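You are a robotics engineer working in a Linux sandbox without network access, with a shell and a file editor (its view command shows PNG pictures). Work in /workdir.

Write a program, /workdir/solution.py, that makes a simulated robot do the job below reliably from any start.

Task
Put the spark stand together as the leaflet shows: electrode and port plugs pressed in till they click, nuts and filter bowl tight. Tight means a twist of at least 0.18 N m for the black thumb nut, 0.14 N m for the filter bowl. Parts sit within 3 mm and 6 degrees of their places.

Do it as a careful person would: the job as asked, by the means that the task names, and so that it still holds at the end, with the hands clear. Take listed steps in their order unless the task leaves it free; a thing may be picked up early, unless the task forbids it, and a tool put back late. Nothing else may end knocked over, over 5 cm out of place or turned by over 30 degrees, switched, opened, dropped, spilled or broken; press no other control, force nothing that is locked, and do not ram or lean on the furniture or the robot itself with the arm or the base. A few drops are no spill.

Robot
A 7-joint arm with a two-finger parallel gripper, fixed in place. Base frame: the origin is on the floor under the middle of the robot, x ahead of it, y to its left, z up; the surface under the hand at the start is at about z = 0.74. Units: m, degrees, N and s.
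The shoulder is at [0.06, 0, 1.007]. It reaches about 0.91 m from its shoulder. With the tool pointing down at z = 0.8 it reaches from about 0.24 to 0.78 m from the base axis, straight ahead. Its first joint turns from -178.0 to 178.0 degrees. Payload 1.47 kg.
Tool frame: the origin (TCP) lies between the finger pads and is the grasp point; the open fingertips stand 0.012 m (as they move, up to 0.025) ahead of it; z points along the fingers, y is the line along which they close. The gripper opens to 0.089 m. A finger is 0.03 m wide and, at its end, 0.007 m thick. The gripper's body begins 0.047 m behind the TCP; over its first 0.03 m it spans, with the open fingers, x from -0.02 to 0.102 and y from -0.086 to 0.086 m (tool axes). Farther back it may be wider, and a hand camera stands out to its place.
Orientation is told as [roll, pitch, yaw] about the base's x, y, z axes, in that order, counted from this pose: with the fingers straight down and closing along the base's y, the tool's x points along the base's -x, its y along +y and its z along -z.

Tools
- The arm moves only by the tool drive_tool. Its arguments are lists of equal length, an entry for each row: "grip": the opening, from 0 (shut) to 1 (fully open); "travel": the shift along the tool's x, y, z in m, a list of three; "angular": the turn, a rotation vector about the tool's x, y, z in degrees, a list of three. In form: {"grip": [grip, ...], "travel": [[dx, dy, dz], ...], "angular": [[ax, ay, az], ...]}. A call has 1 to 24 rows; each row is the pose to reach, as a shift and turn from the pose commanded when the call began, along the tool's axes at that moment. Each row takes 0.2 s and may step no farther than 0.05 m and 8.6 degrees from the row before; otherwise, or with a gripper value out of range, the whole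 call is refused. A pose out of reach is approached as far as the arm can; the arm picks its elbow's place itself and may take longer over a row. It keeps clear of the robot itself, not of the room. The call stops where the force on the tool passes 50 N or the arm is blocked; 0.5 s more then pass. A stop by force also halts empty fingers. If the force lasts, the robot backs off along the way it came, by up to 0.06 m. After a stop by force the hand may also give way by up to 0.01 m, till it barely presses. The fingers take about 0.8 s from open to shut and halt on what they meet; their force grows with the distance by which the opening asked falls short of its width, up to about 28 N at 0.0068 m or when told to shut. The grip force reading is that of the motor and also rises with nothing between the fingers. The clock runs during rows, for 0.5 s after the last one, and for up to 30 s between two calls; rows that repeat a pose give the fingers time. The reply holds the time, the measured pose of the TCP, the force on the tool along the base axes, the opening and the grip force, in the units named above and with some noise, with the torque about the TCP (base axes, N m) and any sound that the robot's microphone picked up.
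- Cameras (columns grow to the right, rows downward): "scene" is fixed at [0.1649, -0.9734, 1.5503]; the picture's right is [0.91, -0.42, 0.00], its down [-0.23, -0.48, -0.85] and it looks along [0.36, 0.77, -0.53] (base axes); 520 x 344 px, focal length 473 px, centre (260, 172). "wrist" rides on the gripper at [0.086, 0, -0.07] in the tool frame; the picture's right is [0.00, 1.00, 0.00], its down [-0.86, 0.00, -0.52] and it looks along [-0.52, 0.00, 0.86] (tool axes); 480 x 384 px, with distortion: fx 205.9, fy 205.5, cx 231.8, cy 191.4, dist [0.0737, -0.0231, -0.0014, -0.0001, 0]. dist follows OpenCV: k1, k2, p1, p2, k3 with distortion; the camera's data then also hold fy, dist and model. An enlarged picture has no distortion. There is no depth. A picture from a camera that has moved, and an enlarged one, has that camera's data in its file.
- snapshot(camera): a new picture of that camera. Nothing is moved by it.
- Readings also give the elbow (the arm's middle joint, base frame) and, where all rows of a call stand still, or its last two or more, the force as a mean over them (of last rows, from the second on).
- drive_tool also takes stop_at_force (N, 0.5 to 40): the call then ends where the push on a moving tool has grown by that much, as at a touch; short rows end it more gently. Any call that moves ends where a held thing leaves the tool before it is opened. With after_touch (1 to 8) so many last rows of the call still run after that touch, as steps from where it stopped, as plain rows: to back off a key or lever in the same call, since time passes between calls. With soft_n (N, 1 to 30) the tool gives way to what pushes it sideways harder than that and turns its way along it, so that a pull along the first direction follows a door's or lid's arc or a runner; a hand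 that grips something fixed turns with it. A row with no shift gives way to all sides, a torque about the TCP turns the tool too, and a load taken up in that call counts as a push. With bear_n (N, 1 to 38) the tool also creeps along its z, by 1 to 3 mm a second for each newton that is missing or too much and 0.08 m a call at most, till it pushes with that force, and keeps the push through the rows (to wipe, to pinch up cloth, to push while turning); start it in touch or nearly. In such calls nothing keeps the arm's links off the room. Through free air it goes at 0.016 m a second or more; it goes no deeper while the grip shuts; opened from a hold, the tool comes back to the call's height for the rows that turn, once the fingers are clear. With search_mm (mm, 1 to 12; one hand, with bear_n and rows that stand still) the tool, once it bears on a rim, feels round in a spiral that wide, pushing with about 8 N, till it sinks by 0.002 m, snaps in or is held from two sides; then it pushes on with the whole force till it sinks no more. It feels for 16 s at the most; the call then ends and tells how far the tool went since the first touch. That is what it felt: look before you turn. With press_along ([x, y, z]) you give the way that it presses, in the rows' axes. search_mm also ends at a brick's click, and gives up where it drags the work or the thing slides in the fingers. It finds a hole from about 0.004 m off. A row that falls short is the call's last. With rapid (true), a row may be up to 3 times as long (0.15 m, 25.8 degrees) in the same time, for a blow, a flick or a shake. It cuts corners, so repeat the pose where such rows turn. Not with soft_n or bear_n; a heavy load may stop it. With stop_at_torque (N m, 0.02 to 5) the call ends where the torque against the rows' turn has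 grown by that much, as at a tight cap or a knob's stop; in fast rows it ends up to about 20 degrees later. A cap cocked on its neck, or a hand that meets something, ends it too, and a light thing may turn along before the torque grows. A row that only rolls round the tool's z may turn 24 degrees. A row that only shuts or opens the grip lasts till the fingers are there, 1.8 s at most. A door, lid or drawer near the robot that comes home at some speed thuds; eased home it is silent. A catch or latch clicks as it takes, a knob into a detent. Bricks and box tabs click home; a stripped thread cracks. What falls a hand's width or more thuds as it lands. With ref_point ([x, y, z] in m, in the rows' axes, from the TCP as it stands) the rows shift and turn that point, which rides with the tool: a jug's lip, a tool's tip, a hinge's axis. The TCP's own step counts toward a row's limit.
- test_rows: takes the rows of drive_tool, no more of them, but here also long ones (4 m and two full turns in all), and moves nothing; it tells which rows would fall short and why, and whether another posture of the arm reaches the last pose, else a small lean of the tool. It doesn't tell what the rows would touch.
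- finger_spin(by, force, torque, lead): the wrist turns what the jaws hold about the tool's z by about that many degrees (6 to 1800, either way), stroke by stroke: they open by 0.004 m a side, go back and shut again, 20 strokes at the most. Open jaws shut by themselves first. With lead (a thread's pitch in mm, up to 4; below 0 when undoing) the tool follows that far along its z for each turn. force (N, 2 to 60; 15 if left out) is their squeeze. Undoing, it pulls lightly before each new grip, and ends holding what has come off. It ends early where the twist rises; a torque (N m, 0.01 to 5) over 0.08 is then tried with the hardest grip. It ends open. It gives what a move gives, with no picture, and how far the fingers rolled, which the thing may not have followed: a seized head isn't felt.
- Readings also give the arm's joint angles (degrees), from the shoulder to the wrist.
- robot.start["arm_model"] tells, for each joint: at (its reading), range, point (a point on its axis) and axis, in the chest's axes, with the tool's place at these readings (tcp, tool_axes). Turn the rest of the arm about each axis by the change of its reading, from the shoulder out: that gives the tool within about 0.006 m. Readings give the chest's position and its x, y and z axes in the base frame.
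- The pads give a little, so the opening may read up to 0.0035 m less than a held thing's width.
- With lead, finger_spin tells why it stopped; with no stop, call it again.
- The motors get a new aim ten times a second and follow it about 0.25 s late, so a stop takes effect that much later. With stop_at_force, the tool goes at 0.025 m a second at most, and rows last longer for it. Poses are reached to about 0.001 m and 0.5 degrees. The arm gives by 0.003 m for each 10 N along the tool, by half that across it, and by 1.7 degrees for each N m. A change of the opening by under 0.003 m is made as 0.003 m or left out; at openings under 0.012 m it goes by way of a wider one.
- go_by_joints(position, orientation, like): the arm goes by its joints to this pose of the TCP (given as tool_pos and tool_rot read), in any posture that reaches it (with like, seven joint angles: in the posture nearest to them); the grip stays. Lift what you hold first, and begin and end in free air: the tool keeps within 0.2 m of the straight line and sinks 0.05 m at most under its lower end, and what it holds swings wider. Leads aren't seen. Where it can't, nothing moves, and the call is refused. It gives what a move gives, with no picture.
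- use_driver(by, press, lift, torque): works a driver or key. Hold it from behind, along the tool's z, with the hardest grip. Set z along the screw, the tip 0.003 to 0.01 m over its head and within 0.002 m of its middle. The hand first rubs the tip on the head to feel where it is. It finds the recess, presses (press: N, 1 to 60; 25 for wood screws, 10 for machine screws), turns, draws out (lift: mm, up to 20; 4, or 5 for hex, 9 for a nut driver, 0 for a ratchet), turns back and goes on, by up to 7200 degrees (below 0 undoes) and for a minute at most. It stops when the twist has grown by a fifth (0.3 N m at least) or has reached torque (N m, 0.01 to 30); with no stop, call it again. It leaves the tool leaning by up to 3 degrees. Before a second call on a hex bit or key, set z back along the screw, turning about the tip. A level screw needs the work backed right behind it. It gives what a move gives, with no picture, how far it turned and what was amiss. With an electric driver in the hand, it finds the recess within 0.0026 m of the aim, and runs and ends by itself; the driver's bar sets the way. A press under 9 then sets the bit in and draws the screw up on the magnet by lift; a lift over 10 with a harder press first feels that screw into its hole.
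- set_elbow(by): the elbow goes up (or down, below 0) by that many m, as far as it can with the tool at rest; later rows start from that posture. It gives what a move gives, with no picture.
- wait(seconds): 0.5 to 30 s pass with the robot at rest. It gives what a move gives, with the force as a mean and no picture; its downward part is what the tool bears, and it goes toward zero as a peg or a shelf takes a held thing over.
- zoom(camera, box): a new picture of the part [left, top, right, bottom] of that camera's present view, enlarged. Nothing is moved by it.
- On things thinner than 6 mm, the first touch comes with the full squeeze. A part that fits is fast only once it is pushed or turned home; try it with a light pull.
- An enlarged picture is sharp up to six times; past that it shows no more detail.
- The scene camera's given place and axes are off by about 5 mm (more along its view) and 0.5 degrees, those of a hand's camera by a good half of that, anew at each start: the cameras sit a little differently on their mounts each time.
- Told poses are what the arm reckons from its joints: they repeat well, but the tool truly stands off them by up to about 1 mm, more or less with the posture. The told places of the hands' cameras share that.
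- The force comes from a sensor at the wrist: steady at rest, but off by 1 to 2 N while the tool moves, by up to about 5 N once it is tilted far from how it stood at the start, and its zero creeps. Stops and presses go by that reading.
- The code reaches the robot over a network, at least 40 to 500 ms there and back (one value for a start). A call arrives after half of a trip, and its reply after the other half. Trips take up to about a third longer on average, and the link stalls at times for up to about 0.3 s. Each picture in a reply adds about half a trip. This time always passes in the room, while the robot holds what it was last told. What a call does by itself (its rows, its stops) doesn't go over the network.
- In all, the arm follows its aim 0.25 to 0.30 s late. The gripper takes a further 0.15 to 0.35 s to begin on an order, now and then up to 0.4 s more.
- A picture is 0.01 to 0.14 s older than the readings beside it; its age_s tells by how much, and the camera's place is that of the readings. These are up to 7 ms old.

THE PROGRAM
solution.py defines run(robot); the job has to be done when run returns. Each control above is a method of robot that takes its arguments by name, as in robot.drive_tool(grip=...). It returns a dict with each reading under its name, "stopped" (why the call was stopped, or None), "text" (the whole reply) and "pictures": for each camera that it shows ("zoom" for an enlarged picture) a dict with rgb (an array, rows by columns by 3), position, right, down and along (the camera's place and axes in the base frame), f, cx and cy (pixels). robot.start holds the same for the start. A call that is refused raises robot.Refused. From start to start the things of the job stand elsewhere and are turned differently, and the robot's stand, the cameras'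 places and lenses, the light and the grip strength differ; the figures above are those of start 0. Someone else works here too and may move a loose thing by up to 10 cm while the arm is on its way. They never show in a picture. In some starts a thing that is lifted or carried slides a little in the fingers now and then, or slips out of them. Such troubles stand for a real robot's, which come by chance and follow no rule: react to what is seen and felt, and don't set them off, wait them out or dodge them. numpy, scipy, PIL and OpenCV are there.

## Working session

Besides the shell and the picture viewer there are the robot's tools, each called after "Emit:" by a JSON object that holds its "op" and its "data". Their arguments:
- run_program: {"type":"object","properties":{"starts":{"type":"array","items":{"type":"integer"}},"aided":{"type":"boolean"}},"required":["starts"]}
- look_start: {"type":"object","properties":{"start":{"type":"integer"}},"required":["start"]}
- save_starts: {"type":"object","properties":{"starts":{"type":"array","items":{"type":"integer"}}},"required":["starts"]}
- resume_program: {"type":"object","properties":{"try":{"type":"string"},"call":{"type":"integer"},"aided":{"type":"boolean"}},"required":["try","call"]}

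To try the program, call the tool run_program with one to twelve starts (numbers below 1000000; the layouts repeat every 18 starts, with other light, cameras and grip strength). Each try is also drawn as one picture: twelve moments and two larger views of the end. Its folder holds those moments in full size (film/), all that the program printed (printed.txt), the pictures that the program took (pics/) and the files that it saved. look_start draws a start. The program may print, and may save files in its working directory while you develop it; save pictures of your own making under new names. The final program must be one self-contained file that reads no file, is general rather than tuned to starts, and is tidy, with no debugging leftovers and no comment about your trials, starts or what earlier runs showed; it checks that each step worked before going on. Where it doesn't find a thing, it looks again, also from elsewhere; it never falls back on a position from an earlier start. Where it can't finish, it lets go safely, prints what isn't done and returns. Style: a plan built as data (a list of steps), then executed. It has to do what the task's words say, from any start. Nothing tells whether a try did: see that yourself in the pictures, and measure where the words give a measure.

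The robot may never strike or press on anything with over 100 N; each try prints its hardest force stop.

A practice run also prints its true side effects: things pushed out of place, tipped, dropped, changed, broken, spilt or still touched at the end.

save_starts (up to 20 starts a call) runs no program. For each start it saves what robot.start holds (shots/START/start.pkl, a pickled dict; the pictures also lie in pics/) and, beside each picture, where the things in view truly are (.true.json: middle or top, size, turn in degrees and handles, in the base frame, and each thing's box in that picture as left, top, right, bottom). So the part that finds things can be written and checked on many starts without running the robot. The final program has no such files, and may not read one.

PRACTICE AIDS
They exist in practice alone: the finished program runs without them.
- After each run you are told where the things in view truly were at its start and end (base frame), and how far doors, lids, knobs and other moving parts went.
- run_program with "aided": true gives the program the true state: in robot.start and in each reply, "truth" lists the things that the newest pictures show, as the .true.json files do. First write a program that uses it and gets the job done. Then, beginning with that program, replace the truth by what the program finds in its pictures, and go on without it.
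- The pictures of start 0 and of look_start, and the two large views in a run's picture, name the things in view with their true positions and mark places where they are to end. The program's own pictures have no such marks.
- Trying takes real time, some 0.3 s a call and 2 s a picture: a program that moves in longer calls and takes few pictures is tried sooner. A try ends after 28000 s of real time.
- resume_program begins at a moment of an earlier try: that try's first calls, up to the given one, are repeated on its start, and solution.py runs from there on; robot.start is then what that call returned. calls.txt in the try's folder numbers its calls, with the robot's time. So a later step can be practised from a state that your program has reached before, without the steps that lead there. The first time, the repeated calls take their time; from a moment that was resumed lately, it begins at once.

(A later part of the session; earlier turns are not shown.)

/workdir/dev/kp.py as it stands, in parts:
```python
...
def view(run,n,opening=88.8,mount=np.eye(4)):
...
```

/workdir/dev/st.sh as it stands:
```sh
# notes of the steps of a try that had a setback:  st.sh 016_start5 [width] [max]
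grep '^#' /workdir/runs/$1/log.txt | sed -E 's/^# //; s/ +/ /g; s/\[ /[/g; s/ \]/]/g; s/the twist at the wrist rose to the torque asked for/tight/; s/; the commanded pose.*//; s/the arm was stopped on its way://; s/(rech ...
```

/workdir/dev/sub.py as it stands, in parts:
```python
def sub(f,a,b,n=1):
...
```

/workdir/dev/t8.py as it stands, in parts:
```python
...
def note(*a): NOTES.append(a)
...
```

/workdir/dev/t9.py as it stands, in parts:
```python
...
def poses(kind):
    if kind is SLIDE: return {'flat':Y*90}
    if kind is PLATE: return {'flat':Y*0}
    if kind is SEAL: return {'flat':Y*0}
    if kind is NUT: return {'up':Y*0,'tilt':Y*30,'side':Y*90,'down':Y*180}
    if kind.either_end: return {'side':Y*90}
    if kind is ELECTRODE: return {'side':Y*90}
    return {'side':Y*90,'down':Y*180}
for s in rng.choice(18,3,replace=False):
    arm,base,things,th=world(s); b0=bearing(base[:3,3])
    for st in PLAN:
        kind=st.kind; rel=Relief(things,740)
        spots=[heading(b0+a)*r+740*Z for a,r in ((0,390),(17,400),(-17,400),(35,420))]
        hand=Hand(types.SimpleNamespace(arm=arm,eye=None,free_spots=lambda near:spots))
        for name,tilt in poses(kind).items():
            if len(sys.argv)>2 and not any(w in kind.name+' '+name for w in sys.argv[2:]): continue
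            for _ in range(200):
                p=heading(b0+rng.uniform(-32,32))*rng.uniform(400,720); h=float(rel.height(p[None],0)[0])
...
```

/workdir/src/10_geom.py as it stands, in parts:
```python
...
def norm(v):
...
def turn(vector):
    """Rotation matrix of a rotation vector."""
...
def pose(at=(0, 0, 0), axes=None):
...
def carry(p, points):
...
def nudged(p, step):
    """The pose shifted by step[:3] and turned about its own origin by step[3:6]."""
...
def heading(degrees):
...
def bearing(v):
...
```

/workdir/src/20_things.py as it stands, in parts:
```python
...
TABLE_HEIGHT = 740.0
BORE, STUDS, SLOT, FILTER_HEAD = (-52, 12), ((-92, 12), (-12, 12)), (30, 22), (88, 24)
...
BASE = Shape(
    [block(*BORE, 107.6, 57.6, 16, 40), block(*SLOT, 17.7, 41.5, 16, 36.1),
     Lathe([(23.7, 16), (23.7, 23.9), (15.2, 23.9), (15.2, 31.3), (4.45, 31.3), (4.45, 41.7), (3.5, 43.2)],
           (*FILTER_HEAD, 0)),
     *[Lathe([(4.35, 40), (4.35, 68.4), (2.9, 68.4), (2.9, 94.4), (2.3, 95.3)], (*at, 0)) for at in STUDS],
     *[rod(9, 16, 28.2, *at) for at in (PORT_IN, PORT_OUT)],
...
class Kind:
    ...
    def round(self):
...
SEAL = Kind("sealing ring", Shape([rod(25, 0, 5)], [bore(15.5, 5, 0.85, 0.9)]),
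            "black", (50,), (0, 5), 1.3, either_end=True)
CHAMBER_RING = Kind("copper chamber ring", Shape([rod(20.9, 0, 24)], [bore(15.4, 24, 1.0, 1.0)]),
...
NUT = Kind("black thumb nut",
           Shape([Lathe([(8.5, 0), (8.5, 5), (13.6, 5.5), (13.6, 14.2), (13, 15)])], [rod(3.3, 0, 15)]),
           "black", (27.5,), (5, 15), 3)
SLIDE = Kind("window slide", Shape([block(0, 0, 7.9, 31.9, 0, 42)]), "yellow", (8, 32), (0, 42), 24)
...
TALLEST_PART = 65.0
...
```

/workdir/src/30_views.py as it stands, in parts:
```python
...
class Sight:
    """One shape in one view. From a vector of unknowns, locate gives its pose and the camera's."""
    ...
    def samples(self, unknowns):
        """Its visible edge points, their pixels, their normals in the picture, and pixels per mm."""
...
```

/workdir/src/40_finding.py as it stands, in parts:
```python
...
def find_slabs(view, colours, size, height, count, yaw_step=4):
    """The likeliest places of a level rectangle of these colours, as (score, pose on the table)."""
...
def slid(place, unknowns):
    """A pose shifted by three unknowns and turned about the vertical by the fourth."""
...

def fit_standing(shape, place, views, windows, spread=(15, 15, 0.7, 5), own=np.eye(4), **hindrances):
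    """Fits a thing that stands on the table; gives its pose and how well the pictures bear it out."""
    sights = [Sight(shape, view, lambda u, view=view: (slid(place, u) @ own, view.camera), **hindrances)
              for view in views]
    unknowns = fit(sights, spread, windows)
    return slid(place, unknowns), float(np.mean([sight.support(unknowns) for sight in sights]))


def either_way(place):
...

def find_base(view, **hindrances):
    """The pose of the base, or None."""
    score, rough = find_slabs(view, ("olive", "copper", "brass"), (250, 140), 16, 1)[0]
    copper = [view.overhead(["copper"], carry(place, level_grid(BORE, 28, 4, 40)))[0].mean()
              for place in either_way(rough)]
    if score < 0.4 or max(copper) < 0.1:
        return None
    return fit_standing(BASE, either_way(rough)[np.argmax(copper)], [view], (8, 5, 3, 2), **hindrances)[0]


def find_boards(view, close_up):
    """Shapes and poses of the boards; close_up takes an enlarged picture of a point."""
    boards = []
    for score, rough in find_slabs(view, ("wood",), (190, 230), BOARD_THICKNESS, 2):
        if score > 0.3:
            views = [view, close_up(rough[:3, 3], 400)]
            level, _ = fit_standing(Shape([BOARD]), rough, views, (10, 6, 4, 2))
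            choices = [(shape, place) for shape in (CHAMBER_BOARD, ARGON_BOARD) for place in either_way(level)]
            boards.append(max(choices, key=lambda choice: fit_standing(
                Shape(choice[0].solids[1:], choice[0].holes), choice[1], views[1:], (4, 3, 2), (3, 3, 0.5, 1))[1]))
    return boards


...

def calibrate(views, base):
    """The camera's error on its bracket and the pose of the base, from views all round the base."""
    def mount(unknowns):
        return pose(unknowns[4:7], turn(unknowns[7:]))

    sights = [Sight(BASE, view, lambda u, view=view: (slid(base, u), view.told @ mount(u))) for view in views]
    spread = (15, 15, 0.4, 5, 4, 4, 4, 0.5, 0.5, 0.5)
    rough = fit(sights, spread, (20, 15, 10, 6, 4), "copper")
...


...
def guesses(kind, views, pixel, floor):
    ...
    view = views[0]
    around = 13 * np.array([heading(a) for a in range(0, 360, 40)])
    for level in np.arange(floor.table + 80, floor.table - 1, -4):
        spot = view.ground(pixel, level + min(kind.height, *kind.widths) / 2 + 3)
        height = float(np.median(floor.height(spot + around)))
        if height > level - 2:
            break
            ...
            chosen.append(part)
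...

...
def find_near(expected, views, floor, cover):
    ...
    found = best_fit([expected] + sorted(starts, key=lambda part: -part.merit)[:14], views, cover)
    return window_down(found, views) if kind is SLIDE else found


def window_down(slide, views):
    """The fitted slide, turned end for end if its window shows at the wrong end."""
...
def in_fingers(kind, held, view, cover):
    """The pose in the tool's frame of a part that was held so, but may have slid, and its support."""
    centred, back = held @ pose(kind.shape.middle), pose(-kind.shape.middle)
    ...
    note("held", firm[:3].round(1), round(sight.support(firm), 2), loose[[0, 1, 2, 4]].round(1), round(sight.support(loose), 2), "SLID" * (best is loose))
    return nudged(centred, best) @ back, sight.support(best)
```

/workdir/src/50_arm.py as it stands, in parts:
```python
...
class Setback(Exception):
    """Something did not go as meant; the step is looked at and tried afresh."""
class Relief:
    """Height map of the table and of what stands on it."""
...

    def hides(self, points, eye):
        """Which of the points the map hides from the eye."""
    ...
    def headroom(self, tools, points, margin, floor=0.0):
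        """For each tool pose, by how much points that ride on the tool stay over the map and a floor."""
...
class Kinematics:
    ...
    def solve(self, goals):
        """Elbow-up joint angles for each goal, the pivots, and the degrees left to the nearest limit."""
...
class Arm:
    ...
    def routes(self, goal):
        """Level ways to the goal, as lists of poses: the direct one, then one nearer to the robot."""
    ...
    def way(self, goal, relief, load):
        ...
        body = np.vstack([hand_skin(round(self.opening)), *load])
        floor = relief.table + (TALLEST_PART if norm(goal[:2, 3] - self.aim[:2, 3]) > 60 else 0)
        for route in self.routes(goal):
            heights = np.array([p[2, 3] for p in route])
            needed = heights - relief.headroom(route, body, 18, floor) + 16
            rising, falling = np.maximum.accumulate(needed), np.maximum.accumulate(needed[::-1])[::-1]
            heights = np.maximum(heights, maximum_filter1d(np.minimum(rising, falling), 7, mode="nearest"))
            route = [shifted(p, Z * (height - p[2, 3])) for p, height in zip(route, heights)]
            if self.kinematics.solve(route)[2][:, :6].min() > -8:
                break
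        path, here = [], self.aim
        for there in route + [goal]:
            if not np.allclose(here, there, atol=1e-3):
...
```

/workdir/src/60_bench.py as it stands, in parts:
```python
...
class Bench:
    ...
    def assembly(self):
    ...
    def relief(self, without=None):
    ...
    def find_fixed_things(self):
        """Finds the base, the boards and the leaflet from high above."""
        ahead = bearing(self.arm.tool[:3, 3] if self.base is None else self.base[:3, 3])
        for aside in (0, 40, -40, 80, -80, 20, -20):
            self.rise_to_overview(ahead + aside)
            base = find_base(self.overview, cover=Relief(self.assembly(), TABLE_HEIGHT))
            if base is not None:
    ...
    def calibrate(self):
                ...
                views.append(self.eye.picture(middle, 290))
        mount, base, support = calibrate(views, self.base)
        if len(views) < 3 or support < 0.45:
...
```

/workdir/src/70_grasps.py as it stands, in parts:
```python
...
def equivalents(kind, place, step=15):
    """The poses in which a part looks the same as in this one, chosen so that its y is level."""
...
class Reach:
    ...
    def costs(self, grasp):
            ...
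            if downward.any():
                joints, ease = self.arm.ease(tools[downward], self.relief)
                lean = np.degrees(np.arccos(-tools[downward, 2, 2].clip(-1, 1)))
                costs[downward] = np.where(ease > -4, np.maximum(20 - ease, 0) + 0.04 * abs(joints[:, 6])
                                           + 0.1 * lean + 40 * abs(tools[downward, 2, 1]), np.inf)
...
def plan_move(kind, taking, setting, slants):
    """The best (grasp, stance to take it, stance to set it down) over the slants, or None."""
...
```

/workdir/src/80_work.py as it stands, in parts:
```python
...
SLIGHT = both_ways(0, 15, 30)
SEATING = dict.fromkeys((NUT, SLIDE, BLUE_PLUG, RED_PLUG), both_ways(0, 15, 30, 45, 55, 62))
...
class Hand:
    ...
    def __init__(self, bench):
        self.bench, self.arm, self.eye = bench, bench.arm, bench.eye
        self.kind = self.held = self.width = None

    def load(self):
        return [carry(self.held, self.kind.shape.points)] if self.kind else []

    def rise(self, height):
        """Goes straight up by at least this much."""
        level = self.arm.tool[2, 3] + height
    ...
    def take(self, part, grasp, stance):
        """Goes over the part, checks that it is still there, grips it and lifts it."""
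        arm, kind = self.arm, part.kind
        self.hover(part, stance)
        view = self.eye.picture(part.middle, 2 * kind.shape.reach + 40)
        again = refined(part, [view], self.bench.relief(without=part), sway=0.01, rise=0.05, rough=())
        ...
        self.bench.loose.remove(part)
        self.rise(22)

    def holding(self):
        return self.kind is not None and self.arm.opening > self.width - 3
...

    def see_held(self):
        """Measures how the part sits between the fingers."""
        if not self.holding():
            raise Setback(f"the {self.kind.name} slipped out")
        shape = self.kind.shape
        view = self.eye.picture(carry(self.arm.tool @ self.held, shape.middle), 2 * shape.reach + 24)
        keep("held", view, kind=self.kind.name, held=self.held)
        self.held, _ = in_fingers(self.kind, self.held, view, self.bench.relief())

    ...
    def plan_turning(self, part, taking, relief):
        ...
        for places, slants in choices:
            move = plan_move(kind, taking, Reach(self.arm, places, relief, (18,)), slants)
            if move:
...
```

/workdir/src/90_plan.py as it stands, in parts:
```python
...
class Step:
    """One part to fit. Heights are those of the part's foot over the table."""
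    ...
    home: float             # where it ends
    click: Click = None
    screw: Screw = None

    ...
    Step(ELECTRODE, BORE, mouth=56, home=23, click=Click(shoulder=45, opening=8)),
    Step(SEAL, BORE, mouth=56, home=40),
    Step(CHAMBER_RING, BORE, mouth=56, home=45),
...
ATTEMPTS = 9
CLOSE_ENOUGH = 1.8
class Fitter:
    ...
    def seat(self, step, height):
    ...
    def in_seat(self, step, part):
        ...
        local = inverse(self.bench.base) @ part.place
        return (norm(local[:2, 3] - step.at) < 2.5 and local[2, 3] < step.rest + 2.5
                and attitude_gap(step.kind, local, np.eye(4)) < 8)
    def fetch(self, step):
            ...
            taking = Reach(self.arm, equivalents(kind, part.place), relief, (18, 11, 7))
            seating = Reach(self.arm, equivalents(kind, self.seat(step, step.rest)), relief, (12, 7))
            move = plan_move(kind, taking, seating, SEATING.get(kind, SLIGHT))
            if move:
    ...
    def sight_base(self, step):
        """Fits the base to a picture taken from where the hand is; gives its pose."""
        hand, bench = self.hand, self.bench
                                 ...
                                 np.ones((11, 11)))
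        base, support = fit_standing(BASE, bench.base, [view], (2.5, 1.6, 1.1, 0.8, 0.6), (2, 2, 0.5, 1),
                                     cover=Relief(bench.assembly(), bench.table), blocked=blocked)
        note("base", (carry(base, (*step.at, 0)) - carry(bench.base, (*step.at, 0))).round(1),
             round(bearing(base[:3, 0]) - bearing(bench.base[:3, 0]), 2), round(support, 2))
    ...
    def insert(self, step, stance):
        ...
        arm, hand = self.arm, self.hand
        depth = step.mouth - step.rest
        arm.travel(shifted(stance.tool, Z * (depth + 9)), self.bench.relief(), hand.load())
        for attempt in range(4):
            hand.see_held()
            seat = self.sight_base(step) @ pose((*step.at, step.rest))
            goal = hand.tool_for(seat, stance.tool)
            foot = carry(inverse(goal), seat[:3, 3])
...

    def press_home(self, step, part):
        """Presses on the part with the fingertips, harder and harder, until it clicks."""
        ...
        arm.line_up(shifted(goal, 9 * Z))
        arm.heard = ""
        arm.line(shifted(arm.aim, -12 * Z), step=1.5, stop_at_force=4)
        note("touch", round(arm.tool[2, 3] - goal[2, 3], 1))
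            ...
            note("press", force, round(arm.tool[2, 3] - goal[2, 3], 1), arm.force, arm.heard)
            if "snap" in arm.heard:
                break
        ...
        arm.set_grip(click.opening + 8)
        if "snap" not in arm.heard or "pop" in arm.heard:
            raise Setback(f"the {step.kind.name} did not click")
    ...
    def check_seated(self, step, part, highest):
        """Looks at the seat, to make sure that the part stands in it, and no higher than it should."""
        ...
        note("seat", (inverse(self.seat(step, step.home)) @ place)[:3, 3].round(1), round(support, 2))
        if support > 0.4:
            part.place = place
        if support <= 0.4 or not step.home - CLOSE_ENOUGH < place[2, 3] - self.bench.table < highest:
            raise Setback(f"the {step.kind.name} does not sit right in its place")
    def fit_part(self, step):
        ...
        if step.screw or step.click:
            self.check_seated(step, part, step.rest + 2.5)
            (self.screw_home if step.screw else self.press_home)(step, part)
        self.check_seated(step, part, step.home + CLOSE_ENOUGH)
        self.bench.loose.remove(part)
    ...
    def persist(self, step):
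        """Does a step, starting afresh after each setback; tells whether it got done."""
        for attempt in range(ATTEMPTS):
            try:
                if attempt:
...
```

```bash
cd /workdir; python3 - <<'E'
exec(open('dev/sub.py').read())
s=open('src/40_finding.py').read()
a=s.index("def find_base("); b=s.index("def find_boards")
s=s[:a]+'''def find_base(view, cover):
    """The pose of the base, or None."""
    slabs = find_slabs(view, ("olive", "copper", "brass"), (250, 140), 16, 3)
    fits = [fit_standing(BASE, place, [view], (8, 5, 3, 2), cover=cover)
            for score, rough in slabs if score > 0.35 for place in either_way(rough)]
    note("slabs", [round(found[1], 2) for found in fits])
    base, support = max(fits, key=lambda found: found[1], default=(None, 0))
    return base if support > 0.4 else None


'''+s[b:]
s=s.replace("def calibrate(views, base):","def calibrate(views, base, cover):")
s=s.replace("    sights = [Sight(BASE, view, lambda u, view=view: (slid(base, u), view.told @ mount(u))) for view in views]","    sights = [Sight(BASE, view, lambda u, view=view: (slid(base, u), view.told @ mount(u)), cover) for view in views]")
s=s.replace('''    return window_down(found, views) if kind is SLIDE else found
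''','''    if kind is NUT:
        return right_side_up(found, floor)
    return window_down(found, views) if kind is SLIDE else found


def right_side_up(nut, floor):
    """The fitted nut, turned over if need be. Both faces look much alike, but the knurl's height tells."""
    knurl = np.mean(NUT.waist) * Z
    height = carry(nut.place, knurl)[2] - floor.level_round(nut.middle)
    if (nut.tilt < 17 and height < 7.5) or (nut.tilt > 163 and 8 < height < 18):
        nut.place = nut.place @ pose(2 * knurl, turn(X * 180))
    return nut
''')
s=s.replace('''    around = 13 * np.array([heading(a) for a in range(0, 360, 40)])
''','').replace("float(np.median(floor.height(spot + around)))","floor.level_round(spot)")
s=s.replace("spread=(15, 15, 0.7, 5), own=np.eye(4), **hindrances)","spread=(15, 15, 0.7, 5), **hindrances)").replace("slid(place, u) @ own","slid(place, u)")
s=s.replace("    return nudged(centred, best) @ back, sight.support(best)","    return nudged(centred, best) @ back").replace("but may have slid, and its support.","but may have slid.")
open('src/40_finding.py','w').write(s)
sub('80_work.py',"self.held, _ = in_fingers","self.held = in_fingers")
sub('50_arm.py','''    def hides(self''','''    def level_round(self, spot):
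        """The height of the ground close round a spot, whatever peg or stud stands on the spot itself."""
        return float(np.median(self.height(spot + 12.5 * np.array([heading(a) for a in range(0, 360, 40)]))))

    def hides(self''')
sub('60_bench.py','''        ahead = bearing(self.arm.tool[:3, 3] if self.base is None else self.base[:3, 3])
        for aside in (0, 40, -40, 80, -80, 20, -20):''','''        ahead = 0 if self.base is None else bearing(self.base[:3, 3])
        for aside in (0, 20, -20, 45, -45, 75, -75):''')
sub('60_bench.py',"find_base(self.overview, cover=Relief(self.assembly(), TABLE_HEIGHT))","find_base(self.overview, Relief(self.assembly(), TABLE_HEIGHT))")
sub('60_bench.py',"calibrate(views, self.base)","calibrate(views, self.base, Relief(self.assembly(), self.table))")
# routes
sub('50_arm.py','''        floor = relief.table + (TALLEST_PART if norm(goal[:2, 3] - self.aim[:2, 3]) > 60 else 0)
        for route in self.routes(goal):
            heights = np.array([p[2, 3] for p in route])
            needed = heights - relief.headroom(route, body, 18, floor) + 16
''','''        floors = (TALLEST_PART, 0) if norm(goal[:2, 3] - self.aim[:2, 3]) > 60 else (0,)
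        choices = []
        for floor, route in itertools.product(floors, self.routes(goal)):
            heights = np.array([p[2, 3] for p in route])
            needed = heights - relief.headroom(route, body, 18, relief.table + floor) + 16
''')
sub('50_arm.py','''            if self.kinematics.solve(route)[2][:, :6].min() > -8:
                break
        path, here = [], self.aim
        for there in route + [goal]:''','''            choices.append((self.kinematics.solve(route)[2][:, :6].min(), route))
            if choices[-1][0] > -1:
                break
        path, here = [], self.aim
        for there in max(choices, key=lambda choice: choice[0])[1] + [goal]:''')
sub('70_grasps.py','''                joints, ease = self.arm.ease(tools[downward], self.relief)
''','''                joints, ease = self.arm.ease(tools[downward], self.relief)
                ease = np.minimum(ease, self.arm.ease(pose(45 * Z) @ tools[downward], self.relief)[1])
''')
sub('70_grasps.py',"np.where(ease > -4,","np.where(ease > -1,")
# seal
sub('20_things.py','"black", (50,), (0, 5), 1.3,','"black", (50,), (0, 5), -1.8,')
f='90_plan.py'
sub(f,'''    click: Click = None
''','''    drop: float = 0.0       # how far over its seat it is let go, to leave room for the fingertips
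    click: Click = None
''')
sub(f,"Step(SEAL, BORE, mouth=56, home=40)","Step(SEAL, BORE, mouth=56, home=40, drop=3)")
sub(f,"equivalents(kind, self.seat(step, step.rest)), relief, (12, 7))","equivalents(kind, self.seat(step, step.rest + step.drop)), relief, (12, 7))")
sub(f,"depth = step.mouth - step.rest\n","depth = step.mouth - step.rest - step.drop\n")
sub(f,"pose((*step.at, step.rest))\n            goal","pose((*step.at, step.rest + step.drop))\n            goal")
sub(f,'''        base, support = fit_standing(BASE, bench.base, [view], (2.5, 1.6, 1.1, 0.8, 0.6), (2, 2, 0.5, 1),
                                     cover=Relief(bench.assembly(), bench.table), blocked=blocked)
''','''        cover = Relief(bench.assembly(), bench.table)
        if len(Sight(BASE, view, lambda _: (bench.base, view.camera), cover, blocked).samples(None)[0]) < 80:
            note("unseen")
            return bench.base
        base, support = fit_standing(BASE, bench.base, [view], (2.5, 1.6, 1.1, 0.8, 0.6), (2, 2, 0.5, 1),
                                     cover=cover, blocked=blocked)
''')
sub(f,'''"""Fits the base to a picture taken from where the hand is; gives its pose."""''','''"""The pose of the base, fitted to a picture from where the hand is if enough of it shows there."""''')
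sub(f,"move = plan_move(kind, taking, seating, SEATING.get(kind, SLIGHT))","move = plan_move(kind, taking, seating, hand.trusted(SEATING.get(kind, SLIGHT)))")
sub(f,'''        arm.heard = ""
''','')
sub(f,'''            if "snap" in arm.heard:''','''            if self.clicked():''')
sub(f,'''        if "snap" not in arm.heard or "pop" in arm.heard:''','''        if not self.clicked():''')
sub(f,'''    def press_home(''','''    def clicked(self):
        """Whether a part was heard to snap home in this step, and not to pop out since."""
        return self.arm.heard.rfind("snap") > self.arm.heard.rfind("pop")

    def press_home(''')
sub(f,'''        for attempt in range(ATTEMPTS):
''','''        self.arm.heard, self.hand.slants_used = "", []
        for attempt in range(ATTEMPTS):
''')
sub(f,'''        if support > 0.4:
            part.place = place
        if support <= 0.4 or not step.home - CLOSE_ENOUGH < place[2, 3] - self.bench.table < highest:''','''        if support > 0.45:
            part.place = place
        if support <= 0.45 or not step.home - 2.5 < place[2, 3] - self.bench.table < highest:''')
sub(f,"step.rest + 2.5)\n            (self","step.rest + 2.8)\n            (self")
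sub(f,"self.check_seated(step, part, step.home + CLOSE_ENOUGH)","self.check_seated(step, part, step.home + 2.2)")
sub(f,"local[2, 3] < step.rest + 2.5","local[2, 3] < step.rest + 2.2")
w='80_work.py'
sub(w,'''        self.kind = self.held = self.width = None
''','''        self.kind = self.held = self.width = None
        self.slants_used = []

    def trusted(self, slants):
        """The slants but those that have been tried twice on this part already."""
        return [slant for slant in slants if slant == 0 or self.slants_used.count(slant) < 2]
''')
sub(w,'''        arm, kind = self.arm, part.kind
        self.hover''','''        arm, kind = self.arm, part.kind
        self.slants_used.append(grasp.slant)
        self.hover''')
sub(w,"relief, (18,)), slants)","relief, (18,)), self.trusted(slants))")
sub(w,'''        self.rise(22)
''','''        self.rise(22)
        self.check_hold()
''')
sub(w,'''    def see_held(self):
        """Measures how the part sits between the fingers."""
        if not self.holding():
            raise Setback(f"the {self.kind.name} slipped out")
''','''    def check_hold(self):
        if not self.holding():
            raise Setback(f"the {self.kind.name} slipped out")

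    def see_held(self):
        """Measures how the part sits between the fingers."""
        self.check_hold()
''')
E
sh b.sh x1; grep -h -o 'spun.*' runs/016_start{9,10}/log.txt | cut -c1-60 | head -8; grep -h 'finge' runs/016_start9/log.txt | sed -n '3p;7p' | cut -c1-600; sh dev/st.sh 016_start14 700 6 'slide|plug'|tail -5;  sh dev/st.sh '016_start*' 400 6 'searched' 2>/dev/null | head -0; for s in 1 3 7 9 10 11 12 13 14; do sh dev/st.sh 016_start$s 400 6 'searched|SLID'; done
```

```text
spun -1.6 None 1060.0
spun -3.9 None 910.0
spun -4.2 the twist at the wrist rose to the torque asked fo
spun -2.9 None 1080.0
spun -5.9 None 900.0
spun -6.0 the twist at the wrist rose to the torque asked fo
spun -5.1 the twist at the wrist rose to the torque asked fo
spun -2.4 None 1050.0
196 569.2 finge {'by': 1800, 'force': 15, 'torque': 0.26, 'lead': 1.0} -> [670.9, 164.1, 846.8] [0.2, -0.1, 89.0] F[-0.49, 0.06, 0.33] T[-0.01, -0.08, 0.03] o41.3 g0.1 q[25, 39, -13, 82, 10, 60, 100] {'stopped': 'the twist at the wrist rose to the torque asked for', 'fingers rolled': 322.0, 'strokes': 4}
330 1032.9 finge {'by': 1800, 'force': 15, 'torque': 0.2, 'lead': 2.0} -> [668.3, -16.3, 816.4] [0.3, 0.3, 59.1] F[-0.25, 0.16, 0.44] T[-0.02, -0.05, 0.03] o60.8 g0.1 q[16, 39, -23, 91, 17, 54, 109] {'stopped': 'the twist at the wrist rose to the torque asked for', 'fingers rolled': 1029.0, 'strokes': 8}
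 window slide;found [548.6 -279.8 754.4] 90 0.85;turn -45 [33, 19, 5];held [0.5 -0. 0.2] 0.75 [-0.2 0. 1. -0.1] 0.93 ;found [413.7 -42. 761.6] 0 0.87;move 0 [0, 3, 1];held [0.5 -0. 0.1] 0.72 [-1.9 -0. 3. 1.7] 0.95 SLID;base [-0.1 0.1 0.] -0.07 0.86;left 15.4;eased 15.3;searched -3.0;seat [-0.5 -0.5 0.6] 0.94;
 blue port plug;found [605.6 -206.7 759.2] 90 0.91;move 62 [30, 28, 24];untwist [-21. -11. 0. 111. -0. 79. -2.];SETBACK  out of reach;
 blue port plug;found [605.5 -206.8 759.5] 90 0.87;move 62 [30, 26, 24];untwist [-18. -11. -4. 112. -1. 79. -2.];SETBACK  out of reach;
 blue port plug;found [605.5 -206.8 759.3] 90 0.9;move 62 [32, 27, 24];untwist [-22. -11. 0. 112. 0. 79. -3.];held [0.5 -0.1 0.1] 0.79 [1. -0.2 -0.1 0.3] 0.85 ;base [-0.5 -0.6 0.2] 0.23 0.86;left -0.5;seat [0.4 0.6 1.5] 0.93;base [-0.6 -0.5 0.1] 0.25 0.8;touch -0.2;press 12 -0.4 [-3.53 -1.27 11.13] ;press 20 -0.5 [-4.4 -1.27 18.73] ;press 27 -0.7 [-3.68 -0.97 26.19] ;press 33 -1.7 [-3.15 -0.88 31.81] snap;seat [0.1 0.6 0.6] 0.91;
 red port plug;found [710.8 -247.9 752.8] 107 0.89;turn 110 [24, 4, 7];SETBACK  stopped in row 4: the held thing left the tool;
 window slide;found [590. -251.3 772.5] 0 0.76;move 0 [0, 3, 0];held [-0. 0.1 0.] 0.85 [0.8 0. -0.9 -1.] 0.92 ;base [-0.2 0.2 0.1] -0.05 0.77;left 18.2;eased 18.2;searched 0.7;seat [0. 0. 0.8] 0.93;
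 red port plug;found [431.5 -488. 750.2] 90 0.9;move -55 [31, 9, 9];held [-0.6 -0. -0.1] 0.89 [-0.8 -0. 0.2 0.6] 0.92 ;base [-0. -0.3 0.1] 0.14 0.6;left 8.7;eased 8.2;searched -0.4;seat [0.2 -0.3 1.3] 0.94;base [-0.4 0.6 0.1] 0.1 0.84;touch -0.3;press 12 -0.6 [-2.9 0.73 11.47] ;press 20 -0.8 [-3.59 0.76 19.03] ;press 27 -1.8 [-3.62 0.68 25.8] snap;seat [-0.2 -0.4 0.4] 0.94;END 2150.8 598;
 black thumb nut;found [675.9 -145.3 754.1] 62 0.81;move 55 [25, 3, 6];held [0.1 0.1 0.] 0.66 [-0.5 0.2 0.6 -2.9] 0.77 ;base [0. 0.4 0.] 0.09 0.0;SETBACK the base is not where it was;held [0.7 0. 0.1] 0.54 [-1.3 0.2 3.1 -2.6] 0.75 SLID;
 window slide;found [640.2 -300.2 772.5] 0 0.84;move 0 [0, 2, 0];held [-0.3 0. -0.1] 0.79 [0.9 0. -1.5 -1.2] 0.91 ;base [0. -0.1 0.1] 0.09 0.83;left 18.1;eased 18.2;searched 0.4;seat [0. 0.6 0.] 0.92;
 sample table plate;found [671.5 294.1 764.2] 0 0.89;move 0 [0, 2, 4];held [-0.6 0.1 -0.] 0.32 [0.7 -0.4 4.3 -0.2] 0.84 SLID;base [0.2 0.4 -0.1] -0.02 0.93;left -0.2;seat [0.1 0.1 0.1] 0.87;
 window slide;found [548.6 -279.8 754.4] 90 0.85;turn -45 [33, 19, 5];held [0.5 -0. 0.2] 0.75 [-0.2 0. 1. -0.1] 0.93 ;found [413.7 -42. 761.6] 0 0.87;move 0 [0, 3, 1];held [0.5 -0. 0.1] 0.72 [-1.9 -0. 3. 1.7] 0.95 SLID;base [-0.1 0.1 0.] -0.07 0.86;left 15.4;eased 15.3;searched -3.0;seat [-0.5 -0.5 0.6] 0.94;
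```

```bash
cd /workdir && ls && wc -l src/*.py && cat b.sh && ls runs | tail -15
```

```text
__pycache__
b.sh
dev
pics
runs
shots
show.py
solution.py
src
start0
   13 src/00_head.py
  188 src/10_geom.py
  116 src/20_things.py
  235 src/30_views.py
  307 src/40_finding.py
  307 src/50_arm.py
  234 src/60_bench.py
  118 src/70_grasps.py
  154 src/80_work.py
  296 src/90_plan.py
 1968 total
cd /workdir; cat src/*.py dev/log.py dev/$1.py > solution.py; python3 -m py_compile solution.py
015_start4
015_start5
015_start6
015_start7
015_start8
016_start1
016_start10
016_start11
016_start12
016_start13
016_start14
016_start3
016_start5
016_start7
016_start9
```

```bash
cd /workdir && cat src/90_plan.py
```

```text
# ---------------------------------------------------------------------------
# The plan, and carrying it out.
# ---------------------------------------------------------------------------

@dataclass(frozen=True)
class Click:
    """Press on the part's shoulder, at this height over its foot, with the fingers this far apart."""

    shoulder: float
    opening: int


@dataclass(frozen=True)
class Screw:
    """Turn the part down its thread, until it takes this torque (N m)."""

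    thread: float
    pitch: float
    torque: float


@dataclass(frozen=True)
class Step:
    """One part to fit. Heights are those of the part's foot over the table."""

    kind: Kind
    at: tuple               # its place on the base
    mouth: float            # where it first meets its seat
    home: float             # where it ends
    drop: float = 0.0       # how far over its seat it is let go, to leave room for the fingertips
    click: Click = None
    screw: Screw = None

    @property
    def rest(self):
        """Where it comes to rest under its own weight."""
        return self.home + (self.screw.thread if self.screw else 1.0 if self.click else 0.0)


PLAN = [
    Step(INSULATOR, BORE, mouth=40, home=22),
    Step(ELECTRODE, BORE, mouth=56, home=23, click=Click(shoulder=45, opening=8)),
    Step(SEAL, BORE, mouth=56, home=40, drop=3),
    Step(CHAMBER_RING, BORE, mouth=56, home=45),
    Step(PLATE, BORE, mouth=95.5, home=69),
    Step(NUT, STUDS[0], mouth=95.5, home=77, screw=Screw(thread=5.5, pitch=1.0, torque=0.26)),
    Step(NUT, STUDS[1], mouth=95.5, home=77, screw=Screw(thread=5.5, pitch=1.0, torque=0.26)),
    Step(SLIDE, SLOT, mouth=36, home=18),
    Step(CARTRIDGE, FILTER_HEAD, mouth=43, home=31),
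    Step(BOWL, FILTER_HEAD, mouth=67, home=24, screw=Screw(thread=5.5, pitch=2.0, torque=0.2)),
    Step(BLUE_PLUG, PORT_IN, mouth=28.2, home=18, click=Click(shoulder=28, opening=0)),
    Step(RED_PLUG, PORT_OUT, mouth=28.2, home=18, click=Click(shoulder=28, opening=0)),
]
ATTEMPTS = 9
CLOSE_ENOUGH = 1.8


class Fitter:
    """Does the steps of the plan."""

    def __init__(self, robot, plan):
        self.arm = Arm(robot)
        self.eye = Eye(self.arm)
        self.bench = Bench(self.eye, [step.kind for step in plan])
        self.hand = Hand(self.bench)
        self.last_seen = None

    def look_round(self):
        self.bench.surveyed = False
        self.bench.find_fixed_things()
        self.bench.calibrate()
        self.bench.survey([place[:3, 3] for _, place in self.bench.boards])
        self.bench.surveyed = True

    def seat(self, step, height):
        return self.bench.base @ pose((*step.at, height))

    def in_seat(self, step, part):
        """Whether a part stands in its seat, if not yet home."""
        local = inverse(self.bench.base) @ part.place
        return (norm(local[:2, 3] - step.at) < 2.5 and local[2, 3] < step.rest + 2.2
                and attitude_gap(step.kind, local, np.eye(4)) < 8)

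    def fetch(self, step):
        """Gets the part into the hand in a grasp that fits it, standing it up first if need be.

        Gives the hand's stance at the seat, or None if the part is there already.
        """
        kind, hand = step.kind, self.hand
        for _ in range(5):
            part = self.bench.locate(kind, self.last_seen)
            note("found", part.middle.round(1), round(part.tilt), round(part.merit, 2))
            if self.in_seat(step, part):
                return None
            relief = self.bench.relief(without=part)
            taking = Reach(self.arm, equivalents(kind, part.place), relief, (18, 11, 7))
            seating = Reach(self.arm, equivalents(kind, self.seat(step, step.rest + step.drop)), relief, (12, 7))
            move = plan_move(kind, taking, seating, hand.trusted(SEATING.get(kind, SLIGHT)))
            if move:
                note("move", move[0].slant, [round(m.cost) for m in move])
                hand.take(part, *move[:2])
                return move[2]
            move = hand.plan_turning(part, taking, relief)
            note("turn", move[0].slant, [round(m.cost) for m in move])
            hand.take(part, *move[:2])
            hand.set_down(move[0], move[2])
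        raise Setback(f"the {kind.name} would not stand up")

    def sight_base(self, step):
        """The pose of the base, fitted to a picture from where the hand is if enough of it shows there."""
        hand, bench = self.hand, self.bench
        view = self.eye.picture(self.seat(step, step.home)[:3, 3], 210)
        blocked = None
        if hand.kind:
            blocked = cv2.dilate(view.silhouette(hand.kind.shape.pieces, view.from_world @ view.tool @ hand.held),
                                 np.ones((11, 11)))
        cover = Relief(bench.assembly(), bench.table)
        if len(Sight(BASE, view, lambda _: (bench.base, view.camera), cover, blocked).samples(None)[0]) < 80:
            note("unseen")
            return bench.base
        base, support = fit_standing(BASE, bench.base, [view], (2.5, 1.6, 1.1, 0.8, 0.6), (2, 2, 0.5, 1),
                                     cover=cover, blocked=blocked)
        note("base", (carry(base, (*step.at, 0)) - carry(bench.base, (*step.at, 0))).round(1),
             round(bearing(base[:3, 0]) - bearing(bench.base[:3, 0]), 2), round(support, 2))
        if support < 0.35:
            bench.surveyed = False
            raise Setback("the base is not where it was")
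        return base

    def drift(self, step):
        """How far the seat, as seen from here, is off its known place."""
        return carry(self.sight_base(step), (*step.at, 0)) - self.seat(step, 0)[:3, 3]

    def insert(self, step, stance):
        """Brings the held part over its seat, lines it up by eye, lowers it and lets go."""
        arm, hand = self.arm, self.hand
        depth = step.mouth - step.rest - step.drop
        arm.travel(shifted(stance.tool, Z * (depth + 9)), self.bench.relief(), hand.load())
        for attempt in range(4):
            hand.see_held()
            seat = self.sight_base(step) @ pose((*step.at, step.rest + step.drop))
            goal = hand.tool_for(seat, stance.tool)
            foot = carry(inverse(goal), seat[:3, 3])
            arm.line_up(shifted(goal, Z * (depth + 3)), foot)
            note("miss", (carry(arm.tool, foot) - seat[:3, 3])[:2].round(2))
            if self.lower(goal[2, 3]) < max(depth - 8, CLOSE_ENOUGH) and hand.holding():
                return hand.let_go(stance.opening)
            hand.rise(goal[2, 3] + depth + 9 - arm.tool[2, 3])
        raise Setback(f"the {step.kind.name} would not go into its place")

    def lower(self, level):
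        """Lowers the tool to a level, easing the part in where it catches; tells how far it fell short."""
        arm = self.arm
        arm.line(shifted(arm.aim, Z * (level - 3 - arm.aim[2, 3])), step=1.5, stop_at_force=4)
        note("left", round(arm.tool[2, 3] - level, 1))
        searched = False
        while arm.tool[2, 3] > level + CLOSE_ENOUGH and self.hand.holding():
            before = arm.tool[2, 3]
            arm.bear(5, soft_n=1.5)
            note("eased", round(arm.tool[2, 3] - level, 1))
            if arm.tool[2, 3] > before - 1:
                if searched:
                    break
                arm.bear(8, search_mm=3)
                note("searched", round(arm.tool[2, 3] - level, 1))
                searched = True
        return arm.tool[2, 3] - level

    def stance_over(self, step, part, held, opening):
        """The handiest pose of the hand on the axis of a part that stands in its seat."""
        relief = self.bench.relief(without=part)
        places = equivalents(step.kind, self.seat(step, step.rest))
        stance = Reach(self.arm, places, relief, (0,)).best(Grasp(held, opening, 0, 0))
        if stance is None:
            raise Setback(f"the fingers cannot get at the {step.kind.name}")
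        return stance

    def clicked(self):
        """Whether a part was heard to snap home in this step, and not to pop out since."""
        return self.arm.heard.rfind("snap") > self.arm.heard.rfind("pop")

    def press_home(self, step, part):
        """Presses on the part with the fingertips, harder and harder, until it clicks."""
        arm, click = self.arm, step.click
        tips = pose((click.shoulder + fingertip(click.opening)) * Z, TOOL_DOWN)
        stance = self.stance_over(step, part, inverse(tips), click.opening)
        self.hand.hover(part, stance)
        goal = shifted(stance.tool, self.drift(step))
        arm.line_up(shifted(goal, 9 * Z))
        arm.line(shifted(arm.aim, -12 * Z), step=1.5, stop_at_force=4)
        note("touch", round(arm.tool[2, 3] - goal[2, 3], 1))
        if abs(arm.tool[2, 3] - goal[2, 3]) > 3:
            raise Setback(f"the {step.kind.name} does not stand right in its seat")
        for force in (12, 20, 27, 33, 38, 38):
            arm.bear(force, soft_n=3)
            note("press", force, round(arm.tool[2, 3] - goal[2, 3], 1), arm.force, arm.heard)
            if self.clicked():
                break
        arm.bear(1, soft_n=2)
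        arm.set_grip(click.opening + 8)
        if not self.clicked():
            raise Setback(f"the {step.kind.name} did not click")

    def screw_home(self, step, part):
        """Spins the part down its thread until it is tight."""
        arm, screw, grasp = self.arm, step.screw, grasps(step.kind, 0)[0]
        stance = self.stance_over(step, part, grasp.held, round(grasp.width + 12))
        self.hand.hover(part, stance)
        goal = shifted(stance.tool, self.drift(step) + Z * (part.place[2, 3] - self.seat(step, step.rest)[2, 3]))
        self.hand.descend(goal)
        for _ in range(6):
            reply = arm.take(arm.robot.finger_spin(by=1800, force=15, torque=screw.torque, lead=screw.pitch))
            arm.lose_aim()
            arm.grip = arm.opening
            note("spun", round(arm.tool[2, 3] - goal[2, 3], 1), reply["stopped"], reply["fingers rolled"])
            if reply["stopped"]:
                break
        if "torque" not in (reply["stopped"] or ""):
            raise Setback(f"the {step.kind.name} did not come tight")

    def check_seated(self, step, part, highest):
        """Looks at the seat, to make sure that the part stands in it, and no higher than it should."""
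        self.hand.rise(20)
        top = self.seat(step, step.home + step.kind.height)[:3, 3]
        views = self.eye.look(top, 2 * step.kind.shape.reach + 50, 150, self.bench.relief(), 2)
        for view in views:
            keep("seat", view, kind=step.kind.name, base=self.bench.base)
        fits = [fit_standing(step.kind.shape, self.seat(step, height), views, (1.6, 1.1, 0.8, 0.6),
                             (0.5, 0.5, 2, 0.5), cover=self.bench.relief(without=part))
                for height in np.arange(step.home, step.rest + 5, 2.0)]
        place, support = max(fits, key=lambda found: found[1])
        note("seat", (inverse(self.seat(step, step.home)) @ place)[:3, 3].round(1), round(support, 2))
        if support > 0.45:
            part.place = place
        if support <= 0.45 or not step.home - 2.5 < place[2, 3] - self.bench.table < highest:
            raise Setback(f"the {step.kind.name} does not sit right in its place")

    def fit_part(self, step):
        """One step of the plan, from wherever the part is now."""
        note("=====", step.kind.name)
        stance = self.fetch(step)
        part = self.insert(step, stance) if stance else next(
            part for part in self.bench.known(step.kind) if self.in_seat(step, part))
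        self.last_seen = part.middle
        if step.screw or step.click:
            self.check_seated(step, part, step.rest + 2.8)
            (self.screw_home if step.screw else self.press_home)(step, part)
        self.check_seated(step, part, step.home + 2.2)
        self.bench.loose.remove(part)
        self.bench.wanted.remove(step.kind)
        self.bench.fitted.append(Part(step.kind, pose((*step.at, step.home))))
        self.last_seen = None

    def free_hand(self):
        """Leaves the hand empty and clear of things, whatever it was doing."""
        arm, hand = self.arm, self.hand
        arm.lose_aim()
        hand.rise(60 if hand.holding() else 30)
        if hand.holding():
            hand.put_aside()
        elif hand.kind:
            self.last_seen, hand.kind = hand.lost_at(), None

    def persist(self, step):
        """Does a step, starting afresh after each setback; tells whether it got done."""
        self.arm.heard, self.hand.slants_used = "", []
        for attempt in range(ATTEMPTS):
            try:
                if attempt:
                    self.free_hand()
                if not self.bench.surveyed or attempt in (3, 6):
                    self.look_round()
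                self.fit_part(step)
                return True
            except (Setback, self.arm.robot.Refused) as setback:
                print(f"{step.kind.name}: {setback}")
                note("SETBACK", setback)
        return False

    def stand_back(self):
        """Lets go of whatever is still held and lifts the hand well clear."""
        for _ in range(2):
            with contextlib.suppress(Setback, self.arm.robot.Refused):
                self.free_hand()
        self.arm.set_grip(FULL_OPENING if self.hand.kind else self.arm.grip)
        self.hand.rise(TABLE_HEIGHT + 220 - self.arm.tool[2, 3])


def run(robot):
    fitter, left = Fitter(robot, PLAN), list(PLAN)
    while left and fitter.persist(left[0]):
        print(f"The {left.pop(0).kind.name} is fitted.")
    fitter.stand_back()
    if left:
        print("Not done:", ", ".join(step.kind.name for step in left))
```

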